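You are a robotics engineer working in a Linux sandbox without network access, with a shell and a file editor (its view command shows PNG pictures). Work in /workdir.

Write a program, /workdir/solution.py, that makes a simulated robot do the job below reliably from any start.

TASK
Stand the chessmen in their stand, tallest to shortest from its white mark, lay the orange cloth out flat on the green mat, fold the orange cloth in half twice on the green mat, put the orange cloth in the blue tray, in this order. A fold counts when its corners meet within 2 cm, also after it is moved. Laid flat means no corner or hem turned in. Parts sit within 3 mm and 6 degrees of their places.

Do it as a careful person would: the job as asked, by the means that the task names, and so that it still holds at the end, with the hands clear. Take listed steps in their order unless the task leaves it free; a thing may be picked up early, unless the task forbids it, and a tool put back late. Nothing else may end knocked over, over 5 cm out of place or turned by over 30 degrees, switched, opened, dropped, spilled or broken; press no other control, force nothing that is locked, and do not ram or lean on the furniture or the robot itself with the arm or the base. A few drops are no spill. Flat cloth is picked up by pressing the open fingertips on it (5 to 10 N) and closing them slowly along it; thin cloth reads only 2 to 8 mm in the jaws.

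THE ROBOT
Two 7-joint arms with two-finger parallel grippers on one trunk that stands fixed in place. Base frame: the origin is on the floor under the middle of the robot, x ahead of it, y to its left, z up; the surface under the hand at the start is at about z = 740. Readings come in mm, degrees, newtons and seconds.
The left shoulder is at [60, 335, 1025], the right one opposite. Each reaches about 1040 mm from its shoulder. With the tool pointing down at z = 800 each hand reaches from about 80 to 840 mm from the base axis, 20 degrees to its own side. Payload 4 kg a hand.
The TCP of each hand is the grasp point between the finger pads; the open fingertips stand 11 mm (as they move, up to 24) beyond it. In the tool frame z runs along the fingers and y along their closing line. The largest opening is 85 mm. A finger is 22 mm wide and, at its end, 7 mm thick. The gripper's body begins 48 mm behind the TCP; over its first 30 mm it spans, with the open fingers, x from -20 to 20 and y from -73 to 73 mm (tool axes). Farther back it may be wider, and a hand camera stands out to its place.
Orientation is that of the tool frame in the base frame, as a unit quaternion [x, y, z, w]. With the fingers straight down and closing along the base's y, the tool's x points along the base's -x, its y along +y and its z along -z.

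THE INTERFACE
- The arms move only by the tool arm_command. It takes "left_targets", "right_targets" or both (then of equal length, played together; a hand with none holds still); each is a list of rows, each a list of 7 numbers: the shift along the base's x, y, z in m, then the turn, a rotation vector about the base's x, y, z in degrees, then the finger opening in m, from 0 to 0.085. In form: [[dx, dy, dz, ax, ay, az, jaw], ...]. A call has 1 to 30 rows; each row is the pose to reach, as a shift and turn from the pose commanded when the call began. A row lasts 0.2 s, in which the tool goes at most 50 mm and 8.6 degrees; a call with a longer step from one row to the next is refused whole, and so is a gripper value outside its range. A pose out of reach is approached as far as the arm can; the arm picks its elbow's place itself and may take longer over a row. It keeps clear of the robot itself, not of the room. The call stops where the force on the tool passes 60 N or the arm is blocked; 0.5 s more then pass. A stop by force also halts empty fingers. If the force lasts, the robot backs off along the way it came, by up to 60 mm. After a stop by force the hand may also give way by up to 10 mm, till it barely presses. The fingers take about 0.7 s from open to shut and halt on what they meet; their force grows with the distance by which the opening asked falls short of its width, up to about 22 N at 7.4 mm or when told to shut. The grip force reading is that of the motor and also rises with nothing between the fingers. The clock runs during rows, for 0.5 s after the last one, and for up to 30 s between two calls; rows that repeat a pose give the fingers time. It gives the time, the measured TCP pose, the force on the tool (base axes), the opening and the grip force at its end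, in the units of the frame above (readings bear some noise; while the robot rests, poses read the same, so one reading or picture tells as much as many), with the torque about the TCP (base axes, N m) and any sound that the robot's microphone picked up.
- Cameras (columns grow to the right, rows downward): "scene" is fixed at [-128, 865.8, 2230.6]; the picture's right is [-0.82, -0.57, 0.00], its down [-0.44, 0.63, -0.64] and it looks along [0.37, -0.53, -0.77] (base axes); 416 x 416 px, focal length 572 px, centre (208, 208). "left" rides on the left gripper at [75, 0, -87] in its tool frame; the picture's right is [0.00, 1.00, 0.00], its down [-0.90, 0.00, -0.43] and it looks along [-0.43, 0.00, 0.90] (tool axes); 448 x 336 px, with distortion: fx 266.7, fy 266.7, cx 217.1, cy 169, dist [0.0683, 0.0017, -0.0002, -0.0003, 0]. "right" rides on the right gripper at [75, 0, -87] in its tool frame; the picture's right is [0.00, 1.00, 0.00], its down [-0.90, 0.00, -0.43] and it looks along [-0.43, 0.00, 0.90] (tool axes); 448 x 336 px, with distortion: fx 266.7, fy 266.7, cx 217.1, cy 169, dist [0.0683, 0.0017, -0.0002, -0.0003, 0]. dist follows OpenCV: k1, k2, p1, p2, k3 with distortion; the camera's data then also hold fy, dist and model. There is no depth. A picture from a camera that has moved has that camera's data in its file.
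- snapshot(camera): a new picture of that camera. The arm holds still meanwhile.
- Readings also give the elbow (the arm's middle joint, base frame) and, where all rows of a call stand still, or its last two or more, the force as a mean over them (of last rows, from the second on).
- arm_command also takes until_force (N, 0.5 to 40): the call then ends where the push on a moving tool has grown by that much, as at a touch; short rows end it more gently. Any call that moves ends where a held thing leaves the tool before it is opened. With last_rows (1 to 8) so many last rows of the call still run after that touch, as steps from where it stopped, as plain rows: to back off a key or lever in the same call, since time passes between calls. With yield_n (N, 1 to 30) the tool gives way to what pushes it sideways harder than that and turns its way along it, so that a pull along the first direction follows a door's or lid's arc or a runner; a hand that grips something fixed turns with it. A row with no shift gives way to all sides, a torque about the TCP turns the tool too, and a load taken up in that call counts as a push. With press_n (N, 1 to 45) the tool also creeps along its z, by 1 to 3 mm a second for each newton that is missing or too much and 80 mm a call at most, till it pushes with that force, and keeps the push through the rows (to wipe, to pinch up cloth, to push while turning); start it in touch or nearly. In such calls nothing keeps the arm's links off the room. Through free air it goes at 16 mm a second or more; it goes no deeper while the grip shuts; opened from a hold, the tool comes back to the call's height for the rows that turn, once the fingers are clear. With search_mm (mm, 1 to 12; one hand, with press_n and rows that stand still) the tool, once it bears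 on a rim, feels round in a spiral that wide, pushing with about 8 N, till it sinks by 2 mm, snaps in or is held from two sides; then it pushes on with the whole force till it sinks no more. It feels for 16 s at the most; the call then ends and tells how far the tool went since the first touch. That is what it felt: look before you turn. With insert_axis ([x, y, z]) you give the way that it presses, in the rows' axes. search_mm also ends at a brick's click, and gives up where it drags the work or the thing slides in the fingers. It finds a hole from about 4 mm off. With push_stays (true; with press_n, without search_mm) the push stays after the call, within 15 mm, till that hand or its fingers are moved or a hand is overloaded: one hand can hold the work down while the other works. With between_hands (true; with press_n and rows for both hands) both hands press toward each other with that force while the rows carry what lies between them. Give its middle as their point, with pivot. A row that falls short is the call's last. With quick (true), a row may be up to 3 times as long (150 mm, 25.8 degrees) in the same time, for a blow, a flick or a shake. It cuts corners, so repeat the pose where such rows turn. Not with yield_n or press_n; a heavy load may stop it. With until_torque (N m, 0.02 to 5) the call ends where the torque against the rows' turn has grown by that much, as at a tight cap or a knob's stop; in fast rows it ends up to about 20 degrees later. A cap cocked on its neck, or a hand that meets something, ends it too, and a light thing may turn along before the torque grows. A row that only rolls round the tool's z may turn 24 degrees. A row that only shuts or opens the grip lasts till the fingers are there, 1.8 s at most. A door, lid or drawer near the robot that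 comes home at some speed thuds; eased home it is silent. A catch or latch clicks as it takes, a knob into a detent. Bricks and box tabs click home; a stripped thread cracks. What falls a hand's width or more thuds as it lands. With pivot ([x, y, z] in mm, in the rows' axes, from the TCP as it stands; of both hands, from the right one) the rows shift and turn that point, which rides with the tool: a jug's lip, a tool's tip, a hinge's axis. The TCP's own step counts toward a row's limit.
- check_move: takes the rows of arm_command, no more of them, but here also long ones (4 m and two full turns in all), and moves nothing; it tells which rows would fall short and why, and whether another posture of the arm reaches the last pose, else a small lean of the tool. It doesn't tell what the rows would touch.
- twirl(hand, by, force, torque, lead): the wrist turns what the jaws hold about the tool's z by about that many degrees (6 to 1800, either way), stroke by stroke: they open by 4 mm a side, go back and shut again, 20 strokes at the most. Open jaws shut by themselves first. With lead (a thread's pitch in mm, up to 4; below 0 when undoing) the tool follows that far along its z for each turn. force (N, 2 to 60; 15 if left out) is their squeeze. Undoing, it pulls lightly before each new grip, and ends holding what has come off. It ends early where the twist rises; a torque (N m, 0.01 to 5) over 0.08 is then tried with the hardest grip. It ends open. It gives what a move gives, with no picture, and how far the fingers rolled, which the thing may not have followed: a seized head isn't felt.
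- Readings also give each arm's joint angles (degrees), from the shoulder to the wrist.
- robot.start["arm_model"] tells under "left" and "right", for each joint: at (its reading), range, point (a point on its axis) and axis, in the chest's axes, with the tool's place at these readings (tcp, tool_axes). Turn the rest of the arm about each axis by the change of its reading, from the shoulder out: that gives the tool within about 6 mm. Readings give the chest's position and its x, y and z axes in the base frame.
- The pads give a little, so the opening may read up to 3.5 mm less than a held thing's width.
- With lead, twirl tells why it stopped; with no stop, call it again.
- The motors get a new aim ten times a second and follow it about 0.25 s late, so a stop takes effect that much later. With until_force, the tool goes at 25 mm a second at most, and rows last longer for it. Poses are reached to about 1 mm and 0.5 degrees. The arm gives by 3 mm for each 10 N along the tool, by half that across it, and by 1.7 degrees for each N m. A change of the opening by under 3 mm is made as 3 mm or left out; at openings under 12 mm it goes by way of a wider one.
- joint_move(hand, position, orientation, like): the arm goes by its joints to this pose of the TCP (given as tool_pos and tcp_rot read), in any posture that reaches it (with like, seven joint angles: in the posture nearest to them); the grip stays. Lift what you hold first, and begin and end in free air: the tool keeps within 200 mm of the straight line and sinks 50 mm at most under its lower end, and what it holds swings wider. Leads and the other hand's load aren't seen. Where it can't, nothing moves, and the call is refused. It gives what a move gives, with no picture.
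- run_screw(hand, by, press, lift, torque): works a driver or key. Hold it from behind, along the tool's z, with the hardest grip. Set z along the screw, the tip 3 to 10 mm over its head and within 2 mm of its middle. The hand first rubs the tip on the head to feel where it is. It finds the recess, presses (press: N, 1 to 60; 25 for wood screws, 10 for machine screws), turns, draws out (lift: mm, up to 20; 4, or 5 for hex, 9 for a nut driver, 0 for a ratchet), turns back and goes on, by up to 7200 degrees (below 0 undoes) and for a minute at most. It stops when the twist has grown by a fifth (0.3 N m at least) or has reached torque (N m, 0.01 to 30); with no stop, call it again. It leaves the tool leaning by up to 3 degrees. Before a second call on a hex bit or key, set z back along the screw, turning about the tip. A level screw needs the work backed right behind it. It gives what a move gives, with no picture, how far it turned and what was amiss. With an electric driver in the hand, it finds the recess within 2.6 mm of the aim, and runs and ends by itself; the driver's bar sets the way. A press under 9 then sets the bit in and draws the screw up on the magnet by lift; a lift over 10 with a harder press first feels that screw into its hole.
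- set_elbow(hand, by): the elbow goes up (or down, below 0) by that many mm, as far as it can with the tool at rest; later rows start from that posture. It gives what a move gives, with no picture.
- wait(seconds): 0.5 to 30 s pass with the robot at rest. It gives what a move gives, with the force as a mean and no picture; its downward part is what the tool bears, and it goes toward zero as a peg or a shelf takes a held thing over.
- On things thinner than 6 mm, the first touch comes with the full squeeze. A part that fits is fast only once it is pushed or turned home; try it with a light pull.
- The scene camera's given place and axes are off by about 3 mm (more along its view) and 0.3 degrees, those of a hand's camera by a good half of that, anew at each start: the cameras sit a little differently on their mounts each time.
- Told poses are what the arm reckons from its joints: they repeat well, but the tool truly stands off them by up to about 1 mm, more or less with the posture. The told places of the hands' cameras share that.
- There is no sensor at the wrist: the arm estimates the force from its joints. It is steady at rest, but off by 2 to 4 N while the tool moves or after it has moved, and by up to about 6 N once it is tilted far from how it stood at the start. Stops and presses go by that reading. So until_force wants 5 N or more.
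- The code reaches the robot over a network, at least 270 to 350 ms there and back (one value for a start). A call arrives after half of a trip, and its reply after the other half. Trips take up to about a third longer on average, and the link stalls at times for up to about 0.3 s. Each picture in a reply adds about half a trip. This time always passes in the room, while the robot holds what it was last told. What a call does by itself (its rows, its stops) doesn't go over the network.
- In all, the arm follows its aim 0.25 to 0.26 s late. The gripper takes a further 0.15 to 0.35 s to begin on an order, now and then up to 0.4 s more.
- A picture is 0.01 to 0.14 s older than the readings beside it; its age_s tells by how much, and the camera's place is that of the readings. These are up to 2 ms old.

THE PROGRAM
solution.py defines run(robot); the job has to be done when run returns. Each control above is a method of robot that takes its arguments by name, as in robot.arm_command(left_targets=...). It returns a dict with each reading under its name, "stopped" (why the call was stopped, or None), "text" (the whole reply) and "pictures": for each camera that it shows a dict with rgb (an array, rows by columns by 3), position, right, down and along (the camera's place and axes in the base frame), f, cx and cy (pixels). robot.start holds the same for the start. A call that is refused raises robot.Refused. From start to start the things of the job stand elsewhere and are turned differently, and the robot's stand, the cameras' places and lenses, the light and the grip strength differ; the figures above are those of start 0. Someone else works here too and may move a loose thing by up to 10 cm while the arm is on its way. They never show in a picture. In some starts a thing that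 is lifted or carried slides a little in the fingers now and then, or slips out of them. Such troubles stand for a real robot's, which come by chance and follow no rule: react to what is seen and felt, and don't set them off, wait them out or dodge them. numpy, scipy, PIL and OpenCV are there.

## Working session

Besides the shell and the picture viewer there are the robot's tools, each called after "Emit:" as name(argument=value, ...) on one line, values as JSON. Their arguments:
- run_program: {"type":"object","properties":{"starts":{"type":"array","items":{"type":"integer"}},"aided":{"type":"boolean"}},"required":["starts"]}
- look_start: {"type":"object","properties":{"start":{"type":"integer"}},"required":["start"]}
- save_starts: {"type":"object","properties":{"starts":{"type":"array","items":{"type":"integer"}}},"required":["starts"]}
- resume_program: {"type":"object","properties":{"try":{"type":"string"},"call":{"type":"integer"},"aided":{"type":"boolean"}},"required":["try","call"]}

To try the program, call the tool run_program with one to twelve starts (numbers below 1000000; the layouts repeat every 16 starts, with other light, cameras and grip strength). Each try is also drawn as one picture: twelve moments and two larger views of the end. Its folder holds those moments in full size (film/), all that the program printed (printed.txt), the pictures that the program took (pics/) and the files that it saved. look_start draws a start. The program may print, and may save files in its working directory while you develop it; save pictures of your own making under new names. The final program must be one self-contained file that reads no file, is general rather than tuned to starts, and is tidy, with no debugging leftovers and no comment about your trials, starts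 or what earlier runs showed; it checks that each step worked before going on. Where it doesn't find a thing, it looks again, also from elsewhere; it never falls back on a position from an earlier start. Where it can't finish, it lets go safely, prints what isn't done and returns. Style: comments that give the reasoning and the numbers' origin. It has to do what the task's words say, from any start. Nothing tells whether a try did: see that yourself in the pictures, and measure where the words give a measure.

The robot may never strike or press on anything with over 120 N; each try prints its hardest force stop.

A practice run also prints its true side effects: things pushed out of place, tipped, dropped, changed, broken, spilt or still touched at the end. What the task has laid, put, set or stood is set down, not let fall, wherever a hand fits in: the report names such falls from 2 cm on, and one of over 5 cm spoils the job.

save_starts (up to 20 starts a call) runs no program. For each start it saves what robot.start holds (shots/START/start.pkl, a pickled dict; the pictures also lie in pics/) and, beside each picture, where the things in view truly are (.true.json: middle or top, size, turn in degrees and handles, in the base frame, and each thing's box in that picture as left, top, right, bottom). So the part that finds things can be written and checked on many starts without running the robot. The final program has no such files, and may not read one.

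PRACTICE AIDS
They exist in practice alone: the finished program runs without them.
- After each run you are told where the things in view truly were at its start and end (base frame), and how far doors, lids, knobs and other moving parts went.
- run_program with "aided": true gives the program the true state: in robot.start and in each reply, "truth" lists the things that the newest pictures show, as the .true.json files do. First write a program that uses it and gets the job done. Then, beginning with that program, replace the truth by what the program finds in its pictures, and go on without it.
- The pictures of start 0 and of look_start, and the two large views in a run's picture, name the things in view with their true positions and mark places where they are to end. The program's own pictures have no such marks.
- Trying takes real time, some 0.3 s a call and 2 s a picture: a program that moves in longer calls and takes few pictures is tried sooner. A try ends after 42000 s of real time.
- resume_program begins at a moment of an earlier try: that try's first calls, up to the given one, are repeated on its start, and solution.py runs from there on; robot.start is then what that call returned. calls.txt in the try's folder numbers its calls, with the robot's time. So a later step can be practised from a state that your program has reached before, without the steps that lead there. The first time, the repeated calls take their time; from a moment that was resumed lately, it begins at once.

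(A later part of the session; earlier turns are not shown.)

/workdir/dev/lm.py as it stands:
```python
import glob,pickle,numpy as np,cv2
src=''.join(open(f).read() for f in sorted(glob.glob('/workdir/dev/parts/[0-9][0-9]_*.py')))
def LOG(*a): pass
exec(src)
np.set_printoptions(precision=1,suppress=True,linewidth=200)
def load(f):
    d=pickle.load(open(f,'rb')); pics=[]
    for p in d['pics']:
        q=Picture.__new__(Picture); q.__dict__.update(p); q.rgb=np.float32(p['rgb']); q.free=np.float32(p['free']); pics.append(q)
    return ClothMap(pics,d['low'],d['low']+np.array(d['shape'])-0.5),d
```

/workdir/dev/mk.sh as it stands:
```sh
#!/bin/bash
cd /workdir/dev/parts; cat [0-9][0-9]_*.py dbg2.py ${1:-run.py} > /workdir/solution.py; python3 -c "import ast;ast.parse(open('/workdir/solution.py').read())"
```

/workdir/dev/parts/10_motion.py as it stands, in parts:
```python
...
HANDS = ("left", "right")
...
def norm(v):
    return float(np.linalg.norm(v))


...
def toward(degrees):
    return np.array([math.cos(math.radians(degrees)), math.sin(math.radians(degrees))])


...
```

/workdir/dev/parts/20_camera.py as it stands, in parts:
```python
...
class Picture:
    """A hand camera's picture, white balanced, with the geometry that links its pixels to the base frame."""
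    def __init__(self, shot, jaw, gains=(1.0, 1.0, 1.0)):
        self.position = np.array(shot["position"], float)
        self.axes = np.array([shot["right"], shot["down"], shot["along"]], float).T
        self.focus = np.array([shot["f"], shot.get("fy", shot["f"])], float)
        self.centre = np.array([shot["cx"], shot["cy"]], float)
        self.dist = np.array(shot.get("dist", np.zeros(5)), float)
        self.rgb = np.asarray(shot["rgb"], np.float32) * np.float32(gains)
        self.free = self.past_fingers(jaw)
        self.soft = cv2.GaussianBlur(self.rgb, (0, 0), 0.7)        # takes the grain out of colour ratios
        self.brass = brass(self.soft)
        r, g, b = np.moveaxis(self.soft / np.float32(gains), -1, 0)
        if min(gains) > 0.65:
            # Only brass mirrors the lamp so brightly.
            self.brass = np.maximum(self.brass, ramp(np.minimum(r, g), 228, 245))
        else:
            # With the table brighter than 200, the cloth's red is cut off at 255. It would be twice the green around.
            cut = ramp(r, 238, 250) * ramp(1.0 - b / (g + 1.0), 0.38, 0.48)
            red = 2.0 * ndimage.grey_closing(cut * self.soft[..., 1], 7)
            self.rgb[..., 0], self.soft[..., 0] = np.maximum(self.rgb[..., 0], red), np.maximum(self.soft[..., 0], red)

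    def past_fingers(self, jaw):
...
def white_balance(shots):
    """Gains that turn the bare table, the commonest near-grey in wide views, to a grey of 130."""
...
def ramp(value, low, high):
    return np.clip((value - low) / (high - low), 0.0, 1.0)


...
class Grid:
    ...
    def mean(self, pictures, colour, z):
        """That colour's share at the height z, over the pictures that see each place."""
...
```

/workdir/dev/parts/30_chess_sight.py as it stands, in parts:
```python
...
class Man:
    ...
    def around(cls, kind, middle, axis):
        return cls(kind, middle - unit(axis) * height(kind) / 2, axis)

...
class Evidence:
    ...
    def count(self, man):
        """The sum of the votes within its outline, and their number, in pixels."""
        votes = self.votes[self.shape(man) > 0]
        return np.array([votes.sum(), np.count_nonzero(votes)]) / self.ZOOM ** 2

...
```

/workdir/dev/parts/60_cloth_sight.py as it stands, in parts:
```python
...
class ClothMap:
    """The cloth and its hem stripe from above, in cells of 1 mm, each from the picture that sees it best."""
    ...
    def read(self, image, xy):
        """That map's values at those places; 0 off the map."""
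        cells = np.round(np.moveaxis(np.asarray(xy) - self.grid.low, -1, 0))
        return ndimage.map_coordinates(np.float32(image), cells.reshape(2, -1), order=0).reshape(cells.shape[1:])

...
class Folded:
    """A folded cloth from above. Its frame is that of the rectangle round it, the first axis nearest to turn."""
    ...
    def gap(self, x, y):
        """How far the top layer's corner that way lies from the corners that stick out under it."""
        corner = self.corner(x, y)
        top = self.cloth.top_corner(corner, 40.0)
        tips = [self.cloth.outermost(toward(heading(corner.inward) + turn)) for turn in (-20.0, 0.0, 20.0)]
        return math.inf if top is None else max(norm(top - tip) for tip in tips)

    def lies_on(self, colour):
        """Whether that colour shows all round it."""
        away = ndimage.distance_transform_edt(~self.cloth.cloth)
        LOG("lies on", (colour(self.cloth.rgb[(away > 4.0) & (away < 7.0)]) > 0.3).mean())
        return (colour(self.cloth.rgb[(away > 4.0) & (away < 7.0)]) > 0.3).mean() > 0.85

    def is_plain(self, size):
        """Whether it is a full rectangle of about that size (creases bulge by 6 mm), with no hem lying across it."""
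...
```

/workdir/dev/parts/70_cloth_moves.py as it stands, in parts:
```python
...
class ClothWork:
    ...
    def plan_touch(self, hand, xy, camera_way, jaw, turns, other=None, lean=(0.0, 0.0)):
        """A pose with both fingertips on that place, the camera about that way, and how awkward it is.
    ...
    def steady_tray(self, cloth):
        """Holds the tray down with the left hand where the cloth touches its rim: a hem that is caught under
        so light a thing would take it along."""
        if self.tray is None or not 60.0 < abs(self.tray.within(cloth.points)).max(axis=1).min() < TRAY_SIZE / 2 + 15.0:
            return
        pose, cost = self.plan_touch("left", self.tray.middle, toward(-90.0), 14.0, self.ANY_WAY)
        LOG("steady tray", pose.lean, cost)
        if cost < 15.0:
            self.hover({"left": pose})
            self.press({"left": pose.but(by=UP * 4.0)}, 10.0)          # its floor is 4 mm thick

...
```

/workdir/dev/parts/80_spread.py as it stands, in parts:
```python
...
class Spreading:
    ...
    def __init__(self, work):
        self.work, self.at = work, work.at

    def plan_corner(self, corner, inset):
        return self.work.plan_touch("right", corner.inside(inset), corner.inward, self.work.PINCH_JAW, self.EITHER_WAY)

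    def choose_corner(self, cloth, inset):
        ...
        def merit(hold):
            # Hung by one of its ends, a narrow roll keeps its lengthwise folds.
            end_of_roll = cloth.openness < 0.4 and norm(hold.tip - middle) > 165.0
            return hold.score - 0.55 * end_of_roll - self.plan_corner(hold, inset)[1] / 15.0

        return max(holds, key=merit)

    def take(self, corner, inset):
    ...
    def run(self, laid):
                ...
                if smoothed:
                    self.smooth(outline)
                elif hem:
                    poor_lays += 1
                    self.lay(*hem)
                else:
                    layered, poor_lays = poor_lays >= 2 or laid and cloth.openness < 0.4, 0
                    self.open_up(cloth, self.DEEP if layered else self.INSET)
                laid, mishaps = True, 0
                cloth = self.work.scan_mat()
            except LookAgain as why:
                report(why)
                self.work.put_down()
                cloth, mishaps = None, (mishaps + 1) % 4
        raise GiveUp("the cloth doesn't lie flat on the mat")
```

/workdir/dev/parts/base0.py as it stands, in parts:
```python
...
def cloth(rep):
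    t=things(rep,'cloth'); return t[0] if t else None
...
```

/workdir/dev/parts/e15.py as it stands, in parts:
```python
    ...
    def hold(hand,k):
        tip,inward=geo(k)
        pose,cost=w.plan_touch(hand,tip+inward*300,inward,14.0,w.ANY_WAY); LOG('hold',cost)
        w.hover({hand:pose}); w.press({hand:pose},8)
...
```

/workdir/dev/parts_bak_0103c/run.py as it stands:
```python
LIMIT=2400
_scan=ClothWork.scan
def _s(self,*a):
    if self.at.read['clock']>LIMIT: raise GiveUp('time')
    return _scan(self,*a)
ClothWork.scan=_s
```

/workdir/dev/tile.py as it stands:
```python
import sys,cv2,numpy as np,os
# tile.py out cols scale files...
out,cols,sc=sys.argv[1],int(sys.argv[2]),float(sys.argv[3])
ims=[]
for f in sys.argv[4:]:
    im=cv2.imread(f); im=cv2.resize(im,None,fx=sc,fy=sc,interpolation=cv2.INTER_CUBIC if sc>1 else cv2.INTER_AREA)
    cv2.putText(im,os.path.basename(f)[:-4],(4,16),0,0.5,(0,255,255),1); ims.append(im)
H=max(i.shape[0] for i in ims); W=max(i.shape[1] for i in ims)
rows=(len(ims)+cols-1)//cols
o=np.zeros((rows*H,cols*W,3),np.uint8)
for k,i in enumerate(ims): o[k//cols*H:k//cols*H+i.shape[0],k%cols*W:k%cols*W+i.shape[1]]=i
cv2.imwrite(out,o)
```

```bash
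cd /workdir && ls runs/146_start181/pics | head -30 | tr '\n' ' '; cat > /tmp/b.py <<'E'
exec(open('/workdir/dev/lm.py').read())
import os
from PIL import Image
for d in sorted(glob.glob('runs/146_*')+glob.glob('runs/130_*')):
    out=[]
    for hand in HANDS:
        fs=sorted(glob.glob(d+'/pics/*_%s.png'%hand)+glob.glob(d+'/pics/*_%s.jpg'%hand))
        if len(fs)<6: continue
        ims=[np.array(Image.open(f).convert('RGB')) for f in fs]
        g=white_balance([{'rgb':i} for i in ims[1:5]])
        white=[(np.minimum(i[...,0],i[...,1])>236).mean() for i in ims]
        red=[((i[...,0]>250)&(i[...,2]<0.55*i[...,1])).mean() for i in ims]
        gmax=max([np.percentile(i[...,1][(i[...,0]>250)&(i[...,2]<0.55*i[...,1])],95) if r>0.01 else 0 for i,r in zip(ims,red)])
        out.append('%s g %.2f white max %.3f redclip max %.2f  minratio %.2f'%(hand[0],g.min(),max(white),max(red),(255*g[0]-gmax*g[1])/(255*g[0]+12)))
    print(d[5:],' | '.join(out))
E
python3 /tmp/b.py
```

```text
000_left.json 000_left.png 000_right.json 000_right.png 000_scene.json 000_scene.png 005_right.json 005_right.png 008_right.json 008_right.png 010_right.json 010_right.png 013_right.json 013_right.png 016_left.json 016_left.png 019_left.json 019_left.png 021_left.json 021_left.png 024_left.json 024_left.png 027_left.json 027_left.png 030_left.json 030_left.png 033_left.json 033_left.png 035_left.json 035_left.png 130_start160 
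130_start161 
130_start162 
130_start163 
130_start164 
130_start165 
130_start166 
130_start167 
130_start168 
130_start169 
130_start170 
130_start171 
146_start172 l g 1.04 white max 0.003 redclip max 0.00  minratio 0.96 | r g 1.10 white max 0.000 redclip max 0.00  minratio 0.96
146_start173 l g 0.92 white max 0.007 redclip max 0.00  minratio 0.95 | r g 1.00 white max 0.000 redclip max 0.00  minratio 0.96
146_start174 l g 0.93 white max 0.008 redclip max 0.00  minratio 0.95 | r g 0.88 white max 0.000 redclip max 0.01  minratio 0.95
146_start175 l g 0.94 white max 0.002 redclip max 0.00  minratio 0.95 | r g 1.05 white max 0.000 redclip max 0.00  minratio 0.96
146_start176 l g 0.92 white max 0.002 redclip max 0.03  minratio 0.37 | r g 0.91 white max 0.000 redclip max 0.00  minratio 0.95
146_start177 l g 1.05 white max 0.001 redclip max 0.00  minratio 0.96 | r g 1.26 white max 0.000 redclip max 0.00  minratio 0.96
146_start178 l g 1.08 white max 0.003 redclip max 0.00  minratio 0.96 | r g 1.04 white max 0.000 redclip max 0.00  minratio 0.96
146_start179 l g 1.14 white max 0.001 redclip max 0.00  minratio 0.96 | r g 1.11 white max 0.000 redclip max 0.00  minratio 0.96
146_start181 l g 1.03 white max 0.005 redclip max 0.00  minratio 0.96 | r g 0.70 white max 0.060 redclip max 0.17  minratio 0.23
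146_start182 l g 1.14 white max 0.005 redclip max 0.00  minratio 0.96 | r g 1.04 white max 0.000 redclip max 0.00  minratio 0.96
146_start184 l g 1.10 white max 0.002 redclip max 0.00  minratio 0.96 | r g 1.08 white max 0.000 redclip max 0.00  minratio 0.96
146_start186 l g 1.22 white max 0.001 redclip max 0.00  minratio 0.96 | r g 0.95 white max 0.000 redclip max 0.00  minratio 0.95
```

```bash
cd /workdir && cat > /tmp/b.py <<'E'
exec(open('/workdir/dev/lm.py').read())
import os,re
from PIL import Image
seen={}
for d in sorted(glob.glob('runs/*')+glob.glob('shots/*')):
    s=int(re.findall(r'\d+',d)[-1])
    if s in seen: continue
    out=[]
    for hand in HANDS:
        fs=sorted(glob.glob(d+'/pics/000_%s.png'%hand))
        if not fs: continue
        try: out.append(round(float(white_balance([{'rgb':np.array(Image.open(fs[0]).convert('RGB'))}]).min()),2))
        except Exception as e: pass
    if len(out)==2: seen[s]=out
print(len(seen),{s:v for s,v in seen.items() if min(v)<0.85 or max(v)>1.4})
E
python3 /tmp/b.py; df -h /workdir | tail -1
```

```text
50 {1: [0.82, 0.93], 15: [0.76, 0.94], 211: [1.44, 1.18], 212: [1.0, 0.8], 3: [1.41, 1.13], 5: [1.17, 1.41], 8: [1.25, 1.5]}
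/dev/vda        252G  7.4G   74G  10% /
```

```bash
cd /workdir && grep -n -B6 -A2 "arms would meet" runs/146_start173/log.txt | cut -c1-170 | head -60; echo; grep -n -B4 "isn't where it was" runs/146_start184/log.txt | cut -c1-200 | head -30
```

```text
213-  press t938 r [697 -300 762] y-272 l0 F [-1.2 -1. 6.5] w50.8
214-  pinch t946 r [699 -301 766] y-273 l0 F [0.8 -0.6 6.9] w5.2
215-  lifted t949 r [697 -300 788] y-273 l0 F [0. -1. 0.1] w2.3
216-steady tray [-6.5 24.1] 2.67
217-  go t954 l [419 -309 891] y97 l22 F [-0.6 -0.5 -0.4] w14.4
218- > left hand out of reach, approached as far as the arm can: row 19 (row 19: the arm would meet the other arm; short by 38.0 mm and 3.0 degrees)
219:LOOK AGAIN the arms would meet
220-  go t997 r [589 -361 944] y-5 l0 F [1. -0.1 1.6] w84.8
221-  go t1000 r [718 -361 944] y-4 l0 F [-1.2 -1.7 0.7] w84.8
--
228-  press t1016 r [705 -295 762] y-276 l0 F [0.4 -0.8 6.7] w50.0
229-  pinch t1024 r [706 -294 765] y-277 l0 F [-0.8 -1.4 7. ] w4.9
230-  lifted t1026 r [703 -295 788] y-277 l1 F [0.6 -1.2 -0.1] w2.3
231-steady tray [-6.5 24.1] 2.67
232-  go t1031 l [416 -281 897] y95 l22 F [0.2 0. 2.4] w14.4
233- > left hand out of reach, approached as far as the arm can: row 18 (row 18: the arm would meet the other arm; short by 26.0 mm and 2.0 degrees)
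234:LOOK AGAIN the arms would meet
235-  go t1074 r [594 -357 942] y-5 l0 F [1.1 -1.2 0.5] w84.8
236-  go t1076 r [720 -358 945] y-4 l0 F [-0.1 0. 0.9] w84.8
--
243-  press t1092 r [704 -306 763] y-258 l0 F [0.6 -1.2 5.5] w50.4
244-  pinch t1096 r [705 -306 766] y-258 l0 F [1.3 -0.7 5.8] w3.6
245-  lifted t1098 r [703 -306 790] y-258 l0 F [-0.1 -0.8 -0.9] w3.2
246-steady tray [-6.5 24.1] 2.67
247-  go t1104 l [422 -371 879] y101 l25 F [-0.9 -0.7 -0.7] w14.4
248- > left hand out of reach, approached as far as the arm can: row 20 (row 20: the arm would meet the other arm; short by 22.0 mm and 2.0 degrees)
249:LOOK AGAIN the arms would meet
250-joint_move refused
251-  go t1145 r [598 -358 943] y-5 l0 F [0. 1. 0.6] w85.1
--
259-  press t1164 r [718 -296 763] y-246 l0 F [-1.3 0.4 5.5] w50.8
260-  pinch t1168 r [719 -297 766] y-245 l0 F [0.4 -1.7 5.1] w4.9
261-  lifted t1170 r [717 -297 790] y-245 l0 F [-0.2 -1.5 0.5] w4.9
262-steady tray [-6.5 24.1] 2.67
263-  go t1175 l [423 -369 878] y101 l25 F [-1.2 0. 1.5] w14.4
264- > left hand out of reach, approached as far as the arm can: row 20 (row 20: the arm would meet the other arm; short by 20.0 mm and 1.0 degrees)
265:LOOK AGAIN the arms would meet
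266-  go t1219 r [606 -346 944] y-3 l0 F [0.3 0.7 0.2] w85.1
267-  go t1222 r [744 -346 944] y-3 l0 F [-0.4 -0.5 0.2] w85.1

72-MAP 1 scan t261 open 0.26 [[[636 -289] 0.52  ] [[675 -258] 0.48  ] [[631 -288] 0.34  ] [[599 -328] 0.15  ]] | None
73-OUTLINE 0.26 False
74-  go t266 r [641 -257 860] y-100 l0 F [-0.1 0.4 -3.5] w49.9
75-MAP 2 close t266 open 0.11 [[[701 -232] 0.24  ]] | None
76:LOOK AGAIN the cloth isn't where it was
--
79-MAP 3 scan t291 open 0.26 [[[640 -290] 0.59  ] [[675 -257] 0.48  ] [[630 -288] 0.28  ] [[600 -328] 0.19  ]] | None
80-OUTLINE 0.26 False
81-  go t295 r [640 -257 861] y-90 l0 F [-1.2 0.7 -0.4] w50.4
82-MAP 4 close t295 open 0.12 [[[701 -232] 0.22  ]] | None
83:LOOK AGAIN the cloth isn't where it was
--
86-MAP 5 scan t321 open 0.26 [[[632 -289] 0.50  ] [[674 -258] 0.50  ] [[600 -328] 0.18  ]] | None
87-OUTLINE 0.26 False
88-  go t326 r [641 -258 860] y-106 l0 F [-0.1 -0.6 -2. ] w50.4
89-MAP 6 close t326 open 0.11 [[[706 -235] 0.26  ] [[699 -231] 0.22  ]] | None
90:LOOK AGAIN the cloth isn't where it was
```

```bash
cd /workdir && python3 dev/tile.py /tmp/t.png 4 1.5 runs/146_start184/map_001_scan.jpg runs/146_start184/map_002_close.jpg runs/146_start175/map_0{09,10}_scan.jpg; grep -n "^MAP" runs/146_start175/log.txt | cut -c1-60 | head -12; sed -n 268,300p runs/146_start173/log.txt | cut -c1-150
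```

```text
63:MAP 1 scan t280 open 0.28 [[[667 -483] 0.59 F ] [[766 -42
67:MAP 2 close t285 open 0.12 [] | None
79:MAP 3 scan t320 open 0.20 [[[594 -116] 0.99 F ]] | None
82:MAP 4 close t336 open 0.09 [[[592 -120] 0.99 F ]] | None
94:MAP 5 scan t372 open 0.49 [[[462 -38] 0.99 F ]] | None
108:MAP 6 scan t419 open 0.51 [[[471 6] 0.99 F ] [[646 -275]
132:MAP 7 scan t470 open 0.96 [[[408 -265] 0.99 F ] [[411 30
170:MAP 8 scan t544 open 0.99 [[[402 -270] 0.99 F ] [[405 27
186:MAP 9 scan t612 open 0.49 [[[453 -286] 0.99 F ] [[453 13
211:MAP 10 scan t707 open 0.25 [[[437 -13] 0.86 F ] [[436 -1
217:MAP 11 scan t717 open 0.25 [[[437 -24] 0.74  ] [[436 -17
225:MAP 12 scan t750 open 0.25 [[[442 -22] 0.74  ] [[439 -17
MAP 11 scan t1222 open 0.42 [[[538 -406] 0.55 F ] [[583 -387] 0.52  ] [[708 -272] 0.50  ] [[538 -340] 0.42 F ] [[754 -344] 0.24  ]] | None
OUTLINE 0.42 False
  go t1226 r [729 -296 860] y-49 l0 F [0.5 -0.1 0.7] w50.0
MAP 12 close t1226 open 0.16 [[[708 -278] 0.50  ]] | None
  go t1228 r [729 -295 859] y-49 l0 F [1.4 -0.1 -0.2] w50.0
  go t1230 r [730 -296 763] y-49 l0 F [0.9 -0.3 1.8] w50.4
  press t1231 r [730 -296 763] y-49 l0 F [-1. -0.1 6.1] w50.8
  pinch t1235 r [731 -296 767] y-49 l0 F [0.7 -0.1 7.1] w8.5
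  lifted t1238 r [729 -296 790] y-49 l0 F [-0.3 -0.4 0.4] w3.6
steady tray [-6.2 23.2] 2.57
  go t1244 l [424 -430 865] y105 l26 F [-0.2 0.9 0.2] w14.4
  go t1246 l [425 -432 774] y105 l24 F [-0.7 -0.7 0.8] w14.4
  press t1247 l [427 -435 770] y105 l24 F [-3.1 4.6 7.3] w14.4
  go t1250 r [722 -296 1168] y-49 l17 F [0.7 -0.8 1.5] w3.6
  go t1267 r [331 46 1168] y-225 l8 F [1.7 -2.6 2. ] w3.6
  go t1272 r [627 -248 802] y-225 l0 F [0.4 0.5 -0.1] w3.6
kite
  go t1276 l [374 -82 943] y-0 l1 F [-2.4 0.2 0.1] w85.1
  go t1279 l [525 -82 944] y0 l0 F [0. -0.2 0.8] w85.1
MAP 13 scan t1279 open 0.39 [[[376 -84] 0.99 F ] [[451 -115] 0.74  ] [[531 -26] 0.27  ]] | None
double [2.75 1.50]
  go t1285 l [517 -55 860] y120 l0 F [-1.3 -0.6 1.7] w50.4
  go t1287 l [517 -57 768] y120 l0 F [-1.8 -0.5 2.9] w50.4
  press t1289 l [517 -56 767] y120 l0 F [-1.5 0.3 6.2] w50.8
  pinch t1296 l [518 -58 770] y120 l1 F [-1.1 -0.1 6.7] w3.6
  lifted t1298 l [517 -56 794] y120 l0 F [-0.8 -1. -0.6] w3.2
  go t1302 l [297 -84 1065] y115 l8 F [-2.1 0. -0.2] w3.2 r [393 -291 1064] y-245 l8 F [1.7 0.4 0.3] w3.6
  taut t1305 l [290 -70 1065] y115 l8 F [-0.4 -0.9 0.3] w3.2 r [399 -303 1064] y-245 l8 F [-0.5 2.2 0.6] w3.6
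  go t1309 l [465 8 778] y115 l8 F [-0.9 -0.6 4.4] w3.6 r [570 -222 780] y-245 l8 F [-3.9 -0.3 7. ] w4.0
  let go t1312 l [491 21 867] y115 l8 F [-1.7 -0.2 -0.5] w44.8 r [598 -210 868] y-245 l8 F [-0.3 1.5 0.7] w44.8
  go t1329 r [608 -82 944] y-0 l0 F [-0.5 -1.7 -0.6] w84.8
  go t1331 r [472 -83 944] y-0 l0 F [-0.3 1.1 0.6] w84.8
  go t1334 r [335 -81 944] y0 l0 F [0.6 -0.4 0.4] w84.8
```

View /tmp/t.png

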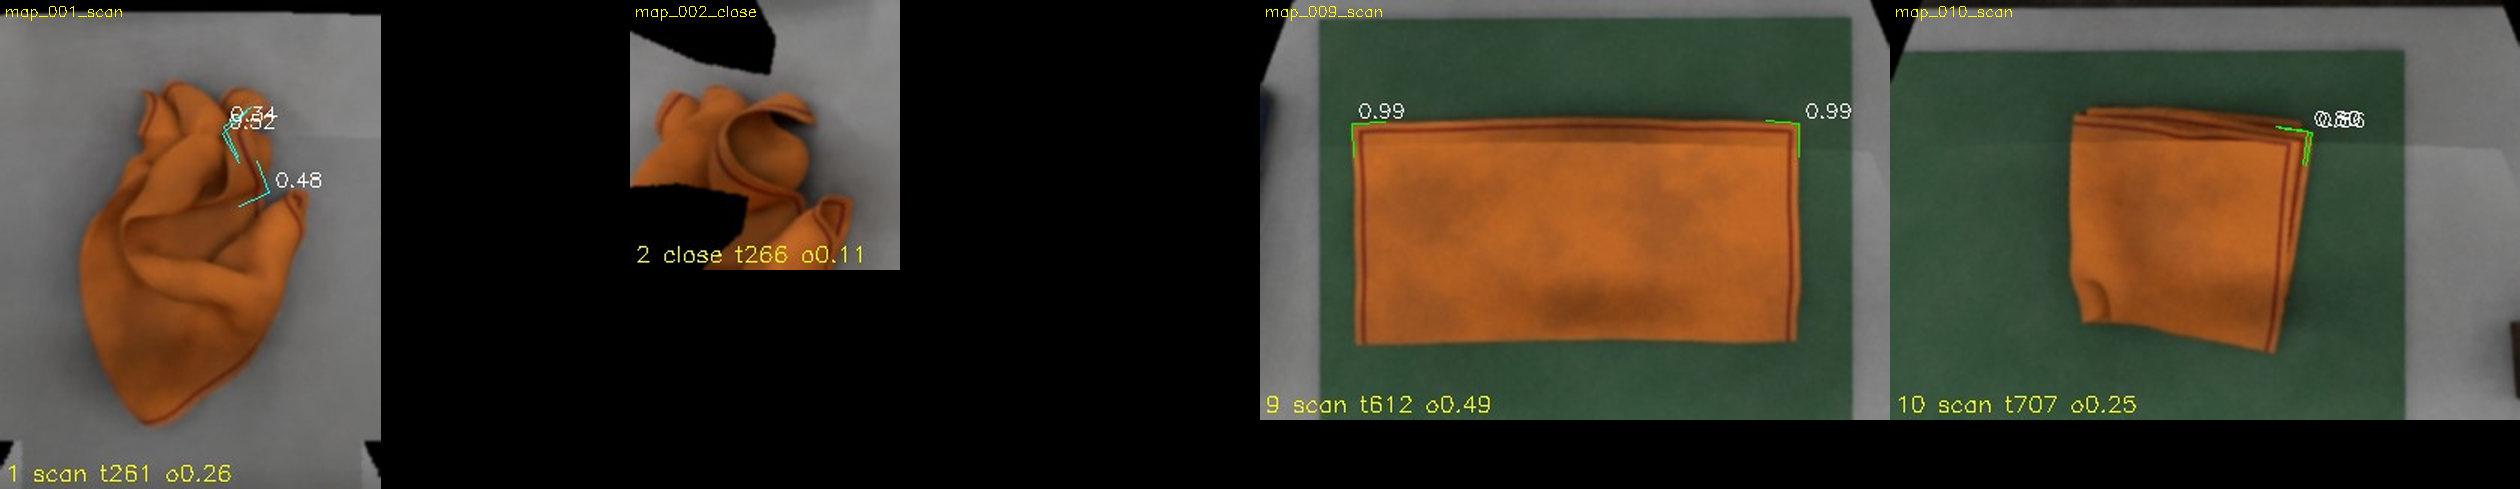

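```bash
cd /workdir && python3 - <<'E'
import re
def sub(f,a,b):
    p='dev/parts/'+f; s=open(p).read(); assert s.count(a)==1,(f,a,s.count(a)); open(p,'w').write(s.replace(a,b))
sub('20_camera.py','''        if min(gains) > 0.65:
            # Only brass mirrors the lamp so brightly.
            self.brass = np.maximum(self.brass, ramp(np.minimum(r, g), 228, 245))
        else:
            # With the table brighter than 200, the cloth's red is cut off at 255. It would be twice the green around.
            cut = ramp(r, 238, 250) * ramp(1.0 - b / (g + 1.0), 0.38, 0.48)
            red = 2.0 * ndimage.grey_closing(cut * self.soft[..., 1], 7)
            self.rgb[..., 0], self.soft[..., 0] = np.maximum(self.rgb[..., 0], red), np.maximum(self.soft[..., 0], red)
''','''        if min(gains) > 0.72:
            # Only brass mirrors the lamp so brightly, unless the table itself is brighter than 180.
            self.brass = np.maximum(self.brass, ramp(np.minimum(r, g), 228, 245))
        # In a bright picture the cloth's red is cut off at 255. It would be twice the green around.
        cut = ramp(r, 238, 250) * ramp(1.0 - b / (g + 1.0), 0.38, 0.48)
        red = 2.0 * ndimage.grey_closing(cut * self.soft[..., 1], 7)
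        self.rgb[..., 0], self.soft[..., 0] = np.maximum(self.rgb[..., 0], red), np.maximum(self.soft[..., 0], red)
''')
sub('70_cloth_moves.py','''        pose, cost = self.plan_touch("left", self.tray.middle, toward(-90.0), 14.0, self.ANY_WAY)
''','''        # The near left part of its floor is the farthest from the right arm.
        pose, cost = self.plan_touch("left", self.tray.out((-25.0, 40.0)), toward(-90.0), 14.0, self.ANY_WAY)
''')
sub('80_spread.py','''        self.work, self.at = work, work.at

    def plan_corner''','''        self.work, self.at = work, work.at
        self.tried = []                     # tips of the holds chosen since the cloth was last laid

    def plan_corner''')
sub('80_spread.py','''            return hold.score - 0.55 * end_of_roll - self.plan_corner(hold, inset)[1] / 15.0

        return max(holds, key=merit)
''','''            failures = sum(norm(hold.tip - tip) < 30.0 for tip in self.tried)
            return hold.score - 0.55 * end_of_roll - 0.3 * failures - self.plan_corner(hold, inset)[1] / 15.0

        best = max(holds, key=merit)
        self.tried.append(best.tip)
        return best
''')
sub('80_spread.py','''                laid, mishaps = True, 0
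''','''                laid, mishaps, self.tried = True, 0, []
''')
E
cat > /tmp/c.py <<'E'
exec(open('/workdir/dev/lm.py').read())
import json
from PIL import Image
# how much does the recovery change ordinary pictures (chess stage) ?
for d in ['runs/146_start176','runs/146_start173','runs/146_start181']:
  for hand in HANDS:
    fs=sorted(glob.glob(d+'/pics/*_%s.png'%hand))
    ims=[np.array(Image.open(f).convert('RGB')) for f in fs]
    g=white_balance([{'rgb':i} for i in ims[1:5]])
    ch=[]
    for f,i in zip(fs,ims):
        j=json.load(open(f[:-3]+'json')); j['rgb']=i
        try: p=Picture(j,50,g)
        except KeyError as e: print(j.keys()); raise
        ch.append(int((p.rgb[...,0]-i[...,0]*g[0]>15).sum()))
    print(d,hand,ch)
E
python3 /tmp/c.py; grep -n "^class \|^def " dev/parts/dbg2.py; grep -n PATIENCE dev/parts/dbg2.py dev/parts/run.py
```

```text
runs/146_start176 left [0, 0, 0, 0, 0, 0, 0, 0, 0, 0, 1, 0, 3, 5, 20, 19, 0, 4, 19, 459, 237, 0, 2, 2, 5, 3, 8, 38, 1, 0, 0, 29, 0, 0, 0, 44, 0, 5, 0, 2, 4, 15, 0, 4127, 0, 2152, 3158, 5642, 0, 0, 0, 31, 29, 22, 0, 8, 0]
runs/146_start176 right [0, 0, 0, 0, 0, 15, 0, 0, 0, 0, 0, 0, 0, 673, 0, 0, 0, 0, 0, 0, 0, 0, 0, 1, 0, 0, 0, 0]
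runs/146_start173 left [160, 1, 0, 0, 0, 0, 0, 1, 0, 0, 13, 3, 2, 41, 85, 13, 89, 0, 0, 0, 18, 46, 5, 19, 66, 39, 6, 8, 13, 0, 0, 0, 1, 29, 2, 17, 18, 61, 55, 56, 14, 29, 20, 14, 95, 144, 34, 5, 156, 6, 3, 3, 18, 0, 15, 5, 5, 63, 0, 18, 13, 82, 125, 67, 25, 20, 25, 70, 93, 10, 0, 9, 0, 2, 10, 0, 12, 33, 11, 161, 75, 6, 0, 27, 73, 54, 7, 194, 35, 35, 49, 0, 59, 0, 0, 0, 0, 0, 35, 18, 0, 0, 5, 59, 108, 17, 97, 27, 19, 24, 4, 7, 11, 34, 20, 6, 19, 6, 0, 0, 0, 134, 0, 20, 0, 0, 0, 49, 14, 16, 18, 0, 25, 31, 0, 0, 315, 673, 0, 4, 0, 64, 20, 26, 10, 8, 0, 0, 0, 0, 0, 0, 0, 4, 8, 4, 77, 15, 19, 17, 0]
runs/146_start173 right [0, 0, 0, 2, 0, 0, 0, 0, 0, 0, 0, 0, 0, 0, 0, 0, 0, 0, 0, 0, 0, 0, 0, 0, 0, 0, 0, 0, 0, 0, 0, 0, 0, 0, 0, 0, 0, 0, 0, 0, 0, 0, 0, 0, 0, 0, 0, 0, 0, 0, 0, 0, 0, 0, 0, 0, 0, 0, 0, 0, 0, 0, 0]
runs/146_start181 left [0, 0, 0, 0, 0, 0, 0, 0, 0, 0, 0, 0, 0, 0, 0, 0, 0, 0, 0, 0, 0, 0, 0, 0, 0, 0, 0, 0, 0, 0, 0, 116, 384, 0, 0, 0, 0, 0, 0, 0, 0, 0, 0, 0, 0, 0, 0, 0, 0, 0, 0, 0, 0, 0, 0, 0, 0, 0, 0, 0, 0, 0, 0, 0, 0, 0, 0, 0, 0, 0, 0, 0, 0, 0, 0, 0, 0, 0, 0, 0, 0, 0, 1]
runs/146_start181 right [202, 1164, 65, 377, 2363, 340, 227, 327, 1382, 1532, 2163, 4252, 12899, 26789, 7702, 9236, 7910, 11699, 11451, 18346, 6342, 1885, 0, 8542, 7486, 10435, 7770, 20217, 27533, 26194, 12909, 10903, 8031, 15320, 8310, 17995, 6515]
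5:def fmt(v):
9:def LOG(*a): print(*[fmt(x) for x in a],file=LOGF,flush=True)
10:def NOTES(r):
13:def TRUE(a,tag,name,*v):
18:def TCLOTH(a):
21:def STATE(w,tag,*hands):
26:def MAP(w,m,tag,pictures=None):
40:def TC(a,ref=None):
45:def setup(robot):
63:def TT(w,tag,hand=None):
69:def CALLS(at): return round(at.read['clock'])
70:def _shoot(self,hand):
dev/parts/run.py:1:ClothWork.PATIENCE=2600.0
```

```bash
cd /workdir && cat > /tmp/c.py <<'E'
exec(open('/workdir/dev/lm.py').read())
def LOG(*a): print('   ',*a)
import json
from PIL import Image
d='runs/146_start181'
fs=sorted(glob.glob(d+'/pics/*_right.png'))
ims=[np.array(Image.open(f).convert('RGB')) for f in fs]
g=white_balance([{'rgb':i} for i in ims[1:5]])
P=[]
for f,i in zip(fs,ims):
    j=json.load(open(f[:-3]+'json')); j['rgb']=i
    p=Picture(j,85,g)
    if abs(p.position[1]+308)<12 and p.position[2]<1050: P.append(p); print(f,p.position)
for k in range(0,len(P)-1,2):
    c=ClothMap(P[k:k+2],(300,-520),(580,-100)); F=Folded(c,12)
    print(c.openness,F.lies_on(blue),F.is_plain(147.5),F.gap(-1,1))
E
python3 /tmp/c.py; bash dev/mk.sh run.py; python3 dev/undef.py u | head
```

```text
runs/146_start181/pics/367_right.png [ 427.  -307.9 1031.3]
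runs/146_start181/pics/369_right.png [ 327.5 -308.8 1030.3]
runs/146_start181/pics/372_right.png [ 456.9 -308.3 1030.4]
runs/146_start181/pics/374_right.png [ 556.5 -308.9 1030.7]
runs/146_start181/pics/389_right.png [ 336.7 -306.  1030.5]
runs/146_start181/pics/391_right.png [ 432.7 -307.6 1030.7]
runs/146_start181/pics/574_right.png [ 426.9 -307.9 1031.4]
runs/146_start181/pics/576_right.png [ 326.7 -307.6 1030.3]
runs/146_start181/pics/579_right.png [ 457.  -307.9 1031.1]
runs/146_start181/pics/581_right.png [ 556.8 -307.9 1029.8]
    lies on 0.9915639195327709
    plain [148.9 153.1] 0.9698296503043757 0
0.2540304510198219 True True 3.8907017345959836
    lies on 0.992772667542707
    plain [147.9 153.2] 0.9767923265356248 0
0.25429474288997417 True True 3.7055694413207068
    lies on 0.9870717517776342
    plain [148.7 153.7] 0.9685002773475649 0
0.2544900890548693 True True inf
    lies on 0.994001199760048
    plain [148.3 152.8] 0.9696322753510149 0
0.25243320884803216 True True 4.600457077785765
    lies on 0.9957932692307693
    plain [148.4 153.3] 0.9694092799422714 0
0.25344441252513644 True True inf
unused setup
```

```bash
cd /workdir && cat >> /tmp/c.py <<'E'
rows=[]
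for k in (0,4,8):
    c=ClothMap(P[k:k+2],(340,-420),(550,-200))
    hue=np.log(c.rgb[...,0]+10)-np.log(c.rgb[...,1]+10)
    rows.append(np.hstack([np.clip(c.rgb[...,::-1],0,255),np.dstack([c.stripe*255]*3),np.dstack([np.clip((hue-0.4)*500,0,255)]*3)]))
    print(np.percentile((c.rgb[...,0]/c.rgb[...,1])[c.cloth],[5,25,50,75,95])*100)
cv2.imwrite('/tmp/t.png',cv2.resize(np.uint8(np.vstack(rows)),None,fx=1.7,fy=1.7))
E
python3 /tmp/c.py | tail -3
```

```text
[176.6 183.  198.  200.3 206.2]
[176.  179.9 185.2 200.1 207.9]
[176.6 195.7 200.1 200.7 204.9]
```

View /tmp/t.png

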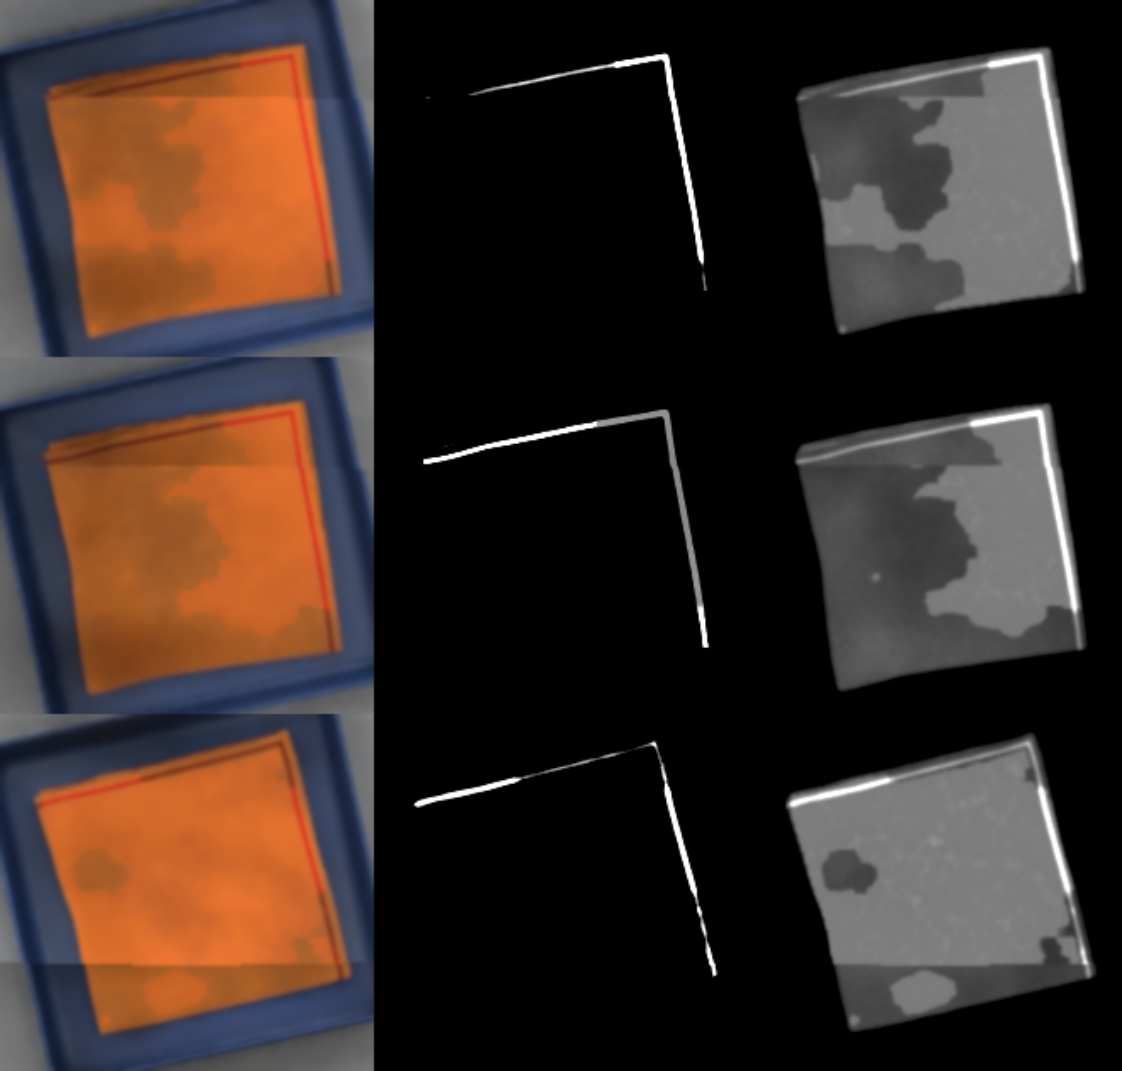

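```bash
cd /workdir && cat > /tmp/d.py <<'E'
exec(open('/workdir/dev/lm.py').read())
import sys
from multiprocessing import Pool
def restore(raw,gain,mode):
    rgb=raw*gain; soft=cv2.GaussianBlur(rgb,(0,0),0.7); r,g,b=np.moveaxis(soft/gain,-1,0)
    cut=ramp(r,238,250)*ramp(1.0-b/(g+1.0),0.38,0.48); G=soft[...,1]
    if mode=='none': return rgb
    if mode=='old': red=2.0*ndimage.grey_closing(cut*G,7)
    else:
        k,e=mode
        red=cut*k*ndimage.grey_closing(G,7)**e*G**(1-e)
    rgb[...,0]=np.maximum(rgb[...,0],red); return rgb
def build(d,gain,mode):
    pics=[]
    for p in d['pics']:
        q=Picture.__new__(Picture); q.__dict__.update(p); q.free=np.float32(p['free'])
        q.rgb=np.float32(p['rgb']) if gain is None else restore(np.clip(np.float32(p['rgb'])/gain,0,255),gain,mode); pics.append(q)
    return ClothMap(pics,d['low'],d['low']+np.array(d['shape'])-0.5)
MODES=['none','old',(1.8,0.5),(1.8,0.65),(1.85,0.55),(1.9,0.55),(1.75,0.55)]
GAINS=(0.75,0.68,0.6,0.52)
def one(f):
    d=pickle.load(open(f,'rb')); c=build(d,None,None)
    ref=c.stripe>0.6; far=~ndimage.binary_dilation(c.stripe>0.2,iterations=2)
    lit=ndimage.binary_erosion(c.cloth,iterations=12)&(c.rgb[...,0]>np.percentile(c.rgb[...,0][c.cloth],60))
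    disc=cv2.getStructuringElement(cv2.MORPH_ELLIPSE,(9,9))
    dr,dg=[cv2.morphologyEx(np.log(c.rgb[...,k]+1),cv2.MORPH_BLACKHAT,disc)[c.stripe>0.9] for k in (0,1)]
    out=[]
    for gain in GAINS:
        for mode in MODES:
            m=build(d,gain,mode)
            out.append(((m.stripe[ref]>0.6).mean(),(m.stripe[far]>0.5).sum()/ref.sum(),(m.cloth!=c.cloth).sum()/c.cloth.sum()))
    return np.median((c.rgb[...,0]/c.rgb[...,1])[lit]),np.median(dr)/np.median(dg),np.array(out)
fs=[f for s in (172,174,175,177,178,179,182,184,186) for f in sorted(glob.glob('runs/146_start%d/map*.pkl'%s))[-9::2]]
with Pool(4) as p: R=p.map(one,fs)
np.set_printoptions(precision=2)
print(np.array([r[0] for r in R])); print(np.array([r[1] for r in R]))
A=np.array([r[2] for r in R]); k=0
for gain in GAINS:
    for mode in MODES:
        print(gain,mode,'kept %.2f min %.2f  false %.3f  mask %.3f max %.3f'%(np.nanmean(A[:,k,0]),np.nanpercentile(A[:,k,0],5),np.nanmean(A[:,k,1]),A[:,k,2].mean(),A[:,k,2].max())); k+=1
E
nproc; time python3 /tmp/d.py 2>&1 | grep -v Warn | tail -40
```

```text
2
  return np.median((c.rgb[...,0]/c.rgb[...,1])[lit]),np.median(dr)/np.median(dg),np.array(out)
  return np.median((c.rgb[...,0]/c.rgb[...,1])[lit]),np.median(dr)/np.median(dg),np.array(out)
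  return np.median((c.rgb[...,0]/c.rgb[...,1])[lit]),np.median(dr)/np.median(dg),np.array(out)
  return np.median((c.rgb[...,0]/c.rgb[...,1])[lit]),np.median(dr)/np.median(dg),np.array(out)
[1.89 1.88 1.86 1.89 1.87 1.84 1.81 1.83 1.82 1.85 1.88 1.84 1.84 1.86 1.88 1.88 1.86 1.87 1.87 1.9  1.87 1.85 1.87 1.89 1.86 1.85 1.88 1.85 1.89 1.88 1.86 1.87 1.88 1.85 1.85 1.88 1.87 1.88 1.86
 1.84 1.85]
[0.45 0.48 0.45 0.51 0.46 0.49 0.46 0.46 0.49 0.51 0.47 0.47 0.48 0.52 0.51 0.5  0.46 0.5  0.51 0.54 0.51 0.48 0.54 0.5  0.42 0.43 0.48 0.5  0.46 0.52 0.47 0.54 0.51 0.48 0.47 0.52 0.54 0.45 0.51
 0.45 0.55]
0.75 none kept 0.99 min 0.99  false 0.000  mask 0.000 max 0.009
0.75 old kept 0.96 min 0.86  false 0.000  mask 0.000 max 0.001
0.75 (1.8, 0.5) kept 1.00 min 0.99  false 0.000  mask 0.000 max 0.000
0.75 (1.8, 0.65) kept 1.00 min 0.99  false 0.000  mask 0.000 max 0.000
0.75 (1.85, 0.55) kept 0.99 min 0.98  false 0.000  mask 0.000 max 0.000
0.75 (1.9, 0.55) kept 0.98 min 0.96  false 0.000  mask 0.000 max 0.001
0.75 (1.75, 0.55) kept 1.00 min 0.99  false 0.000  mask 0.000 max 0.000
0.68 none kept 0.96 min 0.90  false 0.000  mask 0.015 max 0.081
0.68 old kept 0.85 min 0.73  false 0.001  mask 0.001 max 0.003
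0.68 (1.8, 0.5) kept 0.98 min 0.96  false 0.000  mask 0.000 max 0.001
0.68 (1.8, 0.65) kept 0.98 min 0.96  false 0.000  mask 0.000 max 0.001
0.68 (1.85, 0.55) kept 0.98 min 0.95  false 0.000  mask 0.000 max 0.001
0.68 (1.9, 0.55) kept 0.96 min 0.92  false 0.000  mask 0.000 max 0.002
0.68 (1.75, 0.55) kept 0.98 min 0.95  false 0.000  mask 0.001 max 0.002
0.6 none kept 0.79 min 0.57  false 0.003  mask 0.258 max 0.694
0.6 old kept 0.86 min 0.74  false 0.005  mask 0.002 max 0.006
0.6 (1.8, 0.5) kept 0.94 min 0.87  false 0.003  mask 0.002 max 0.005
0.6 (1.8, 0.65) kept 0.94 min 0.87  false 0.003  mask 0.002 max 0.004
0.6 (1.85, 0.55) kept 0.95 min 0.91  false 0.002  mask 0.001 max 0.003
0.6 (1.9, 0.55) kept 0.93 min 0.89  false 0.001  mask 0.001 max 0.004
0.6 (1.75, 0.55) kept 0.93 min 0.84  false 0.003  mask 0.003 max 0.006
0.52 none kept 0.37 min 0.08  false 0.015  mask 0.735 max 0.986
0.52 old kept 0.92 min 0.72  false 0.013  mask 0.003 max 0.009
0.52 (1.8, 0.5) kept 0.93 min 0.85  false 0.010  mask 0.005 max 0.011
0.52 (1.8, 0.65) kept 0.93 min 0.86  false 0.011  mask 0.005 max 0.010
0.52 (1.85, 0.55) kept 0.93 min 0.89  false 0.008  mask 0.004 max 0.010
0.52 (1.9, 0.55) kept 0.92 min 0.87  false 0.007  mask 0.003 max 0.009
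0.52 (1.75, 0.55) kept 0.92 min 0.79  false 0.013  mask 0.007 max 0.013
real	0m50.169s
user	1m31.273s
sys	0m1.928s
```

```bash
cd /workdir && python3 - <<'E'
def sub(f,a,b):
    p='dev/parts/'+f; s=open(p).read(); assert s.count(a)==1,(f,a,s.count(a)); open(p,'w').write(s.replace(a,b))
sub('20_camera.py','''        # In a bright picture the cloth's red is cut off at 255. It would be twice the green around.
''','''        # In a bright picture the cloth's red is cut off at 255. It would be 1.85 times the green, and dip half as
        # much as that in the hem's dark stripe.
''')
sub('20_camera.py','''        red = 2.0 * ndimage.grey_closing(cut * self.soft[..., 1], 7)
''','''        red = cut * 1.85 * np.sqrt(self.soft[..., 1] * ndimage.grey_closing(self.soft[..., 1], 7))
''')
E
python3 /tmp/c.py | grep -v "^runs\|^   "; bash dev/mk.sh run.py
```

```text
0.25376615914966966 True True 3.8241420939526996
0.2538006320022982 True True 3.2337119936458816
0.25437517954610744 True True 3.4916472266797944
0.25212295317437516 True True 5.409226916003779
0.25320310255673656 True True 3.261536732795787
[176.4 181.7 184.9 185.3 190.4]
[175.9 179.3 184.  185.3 191.8]
[175.5 183.4 185.  185.3 188.5]
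```

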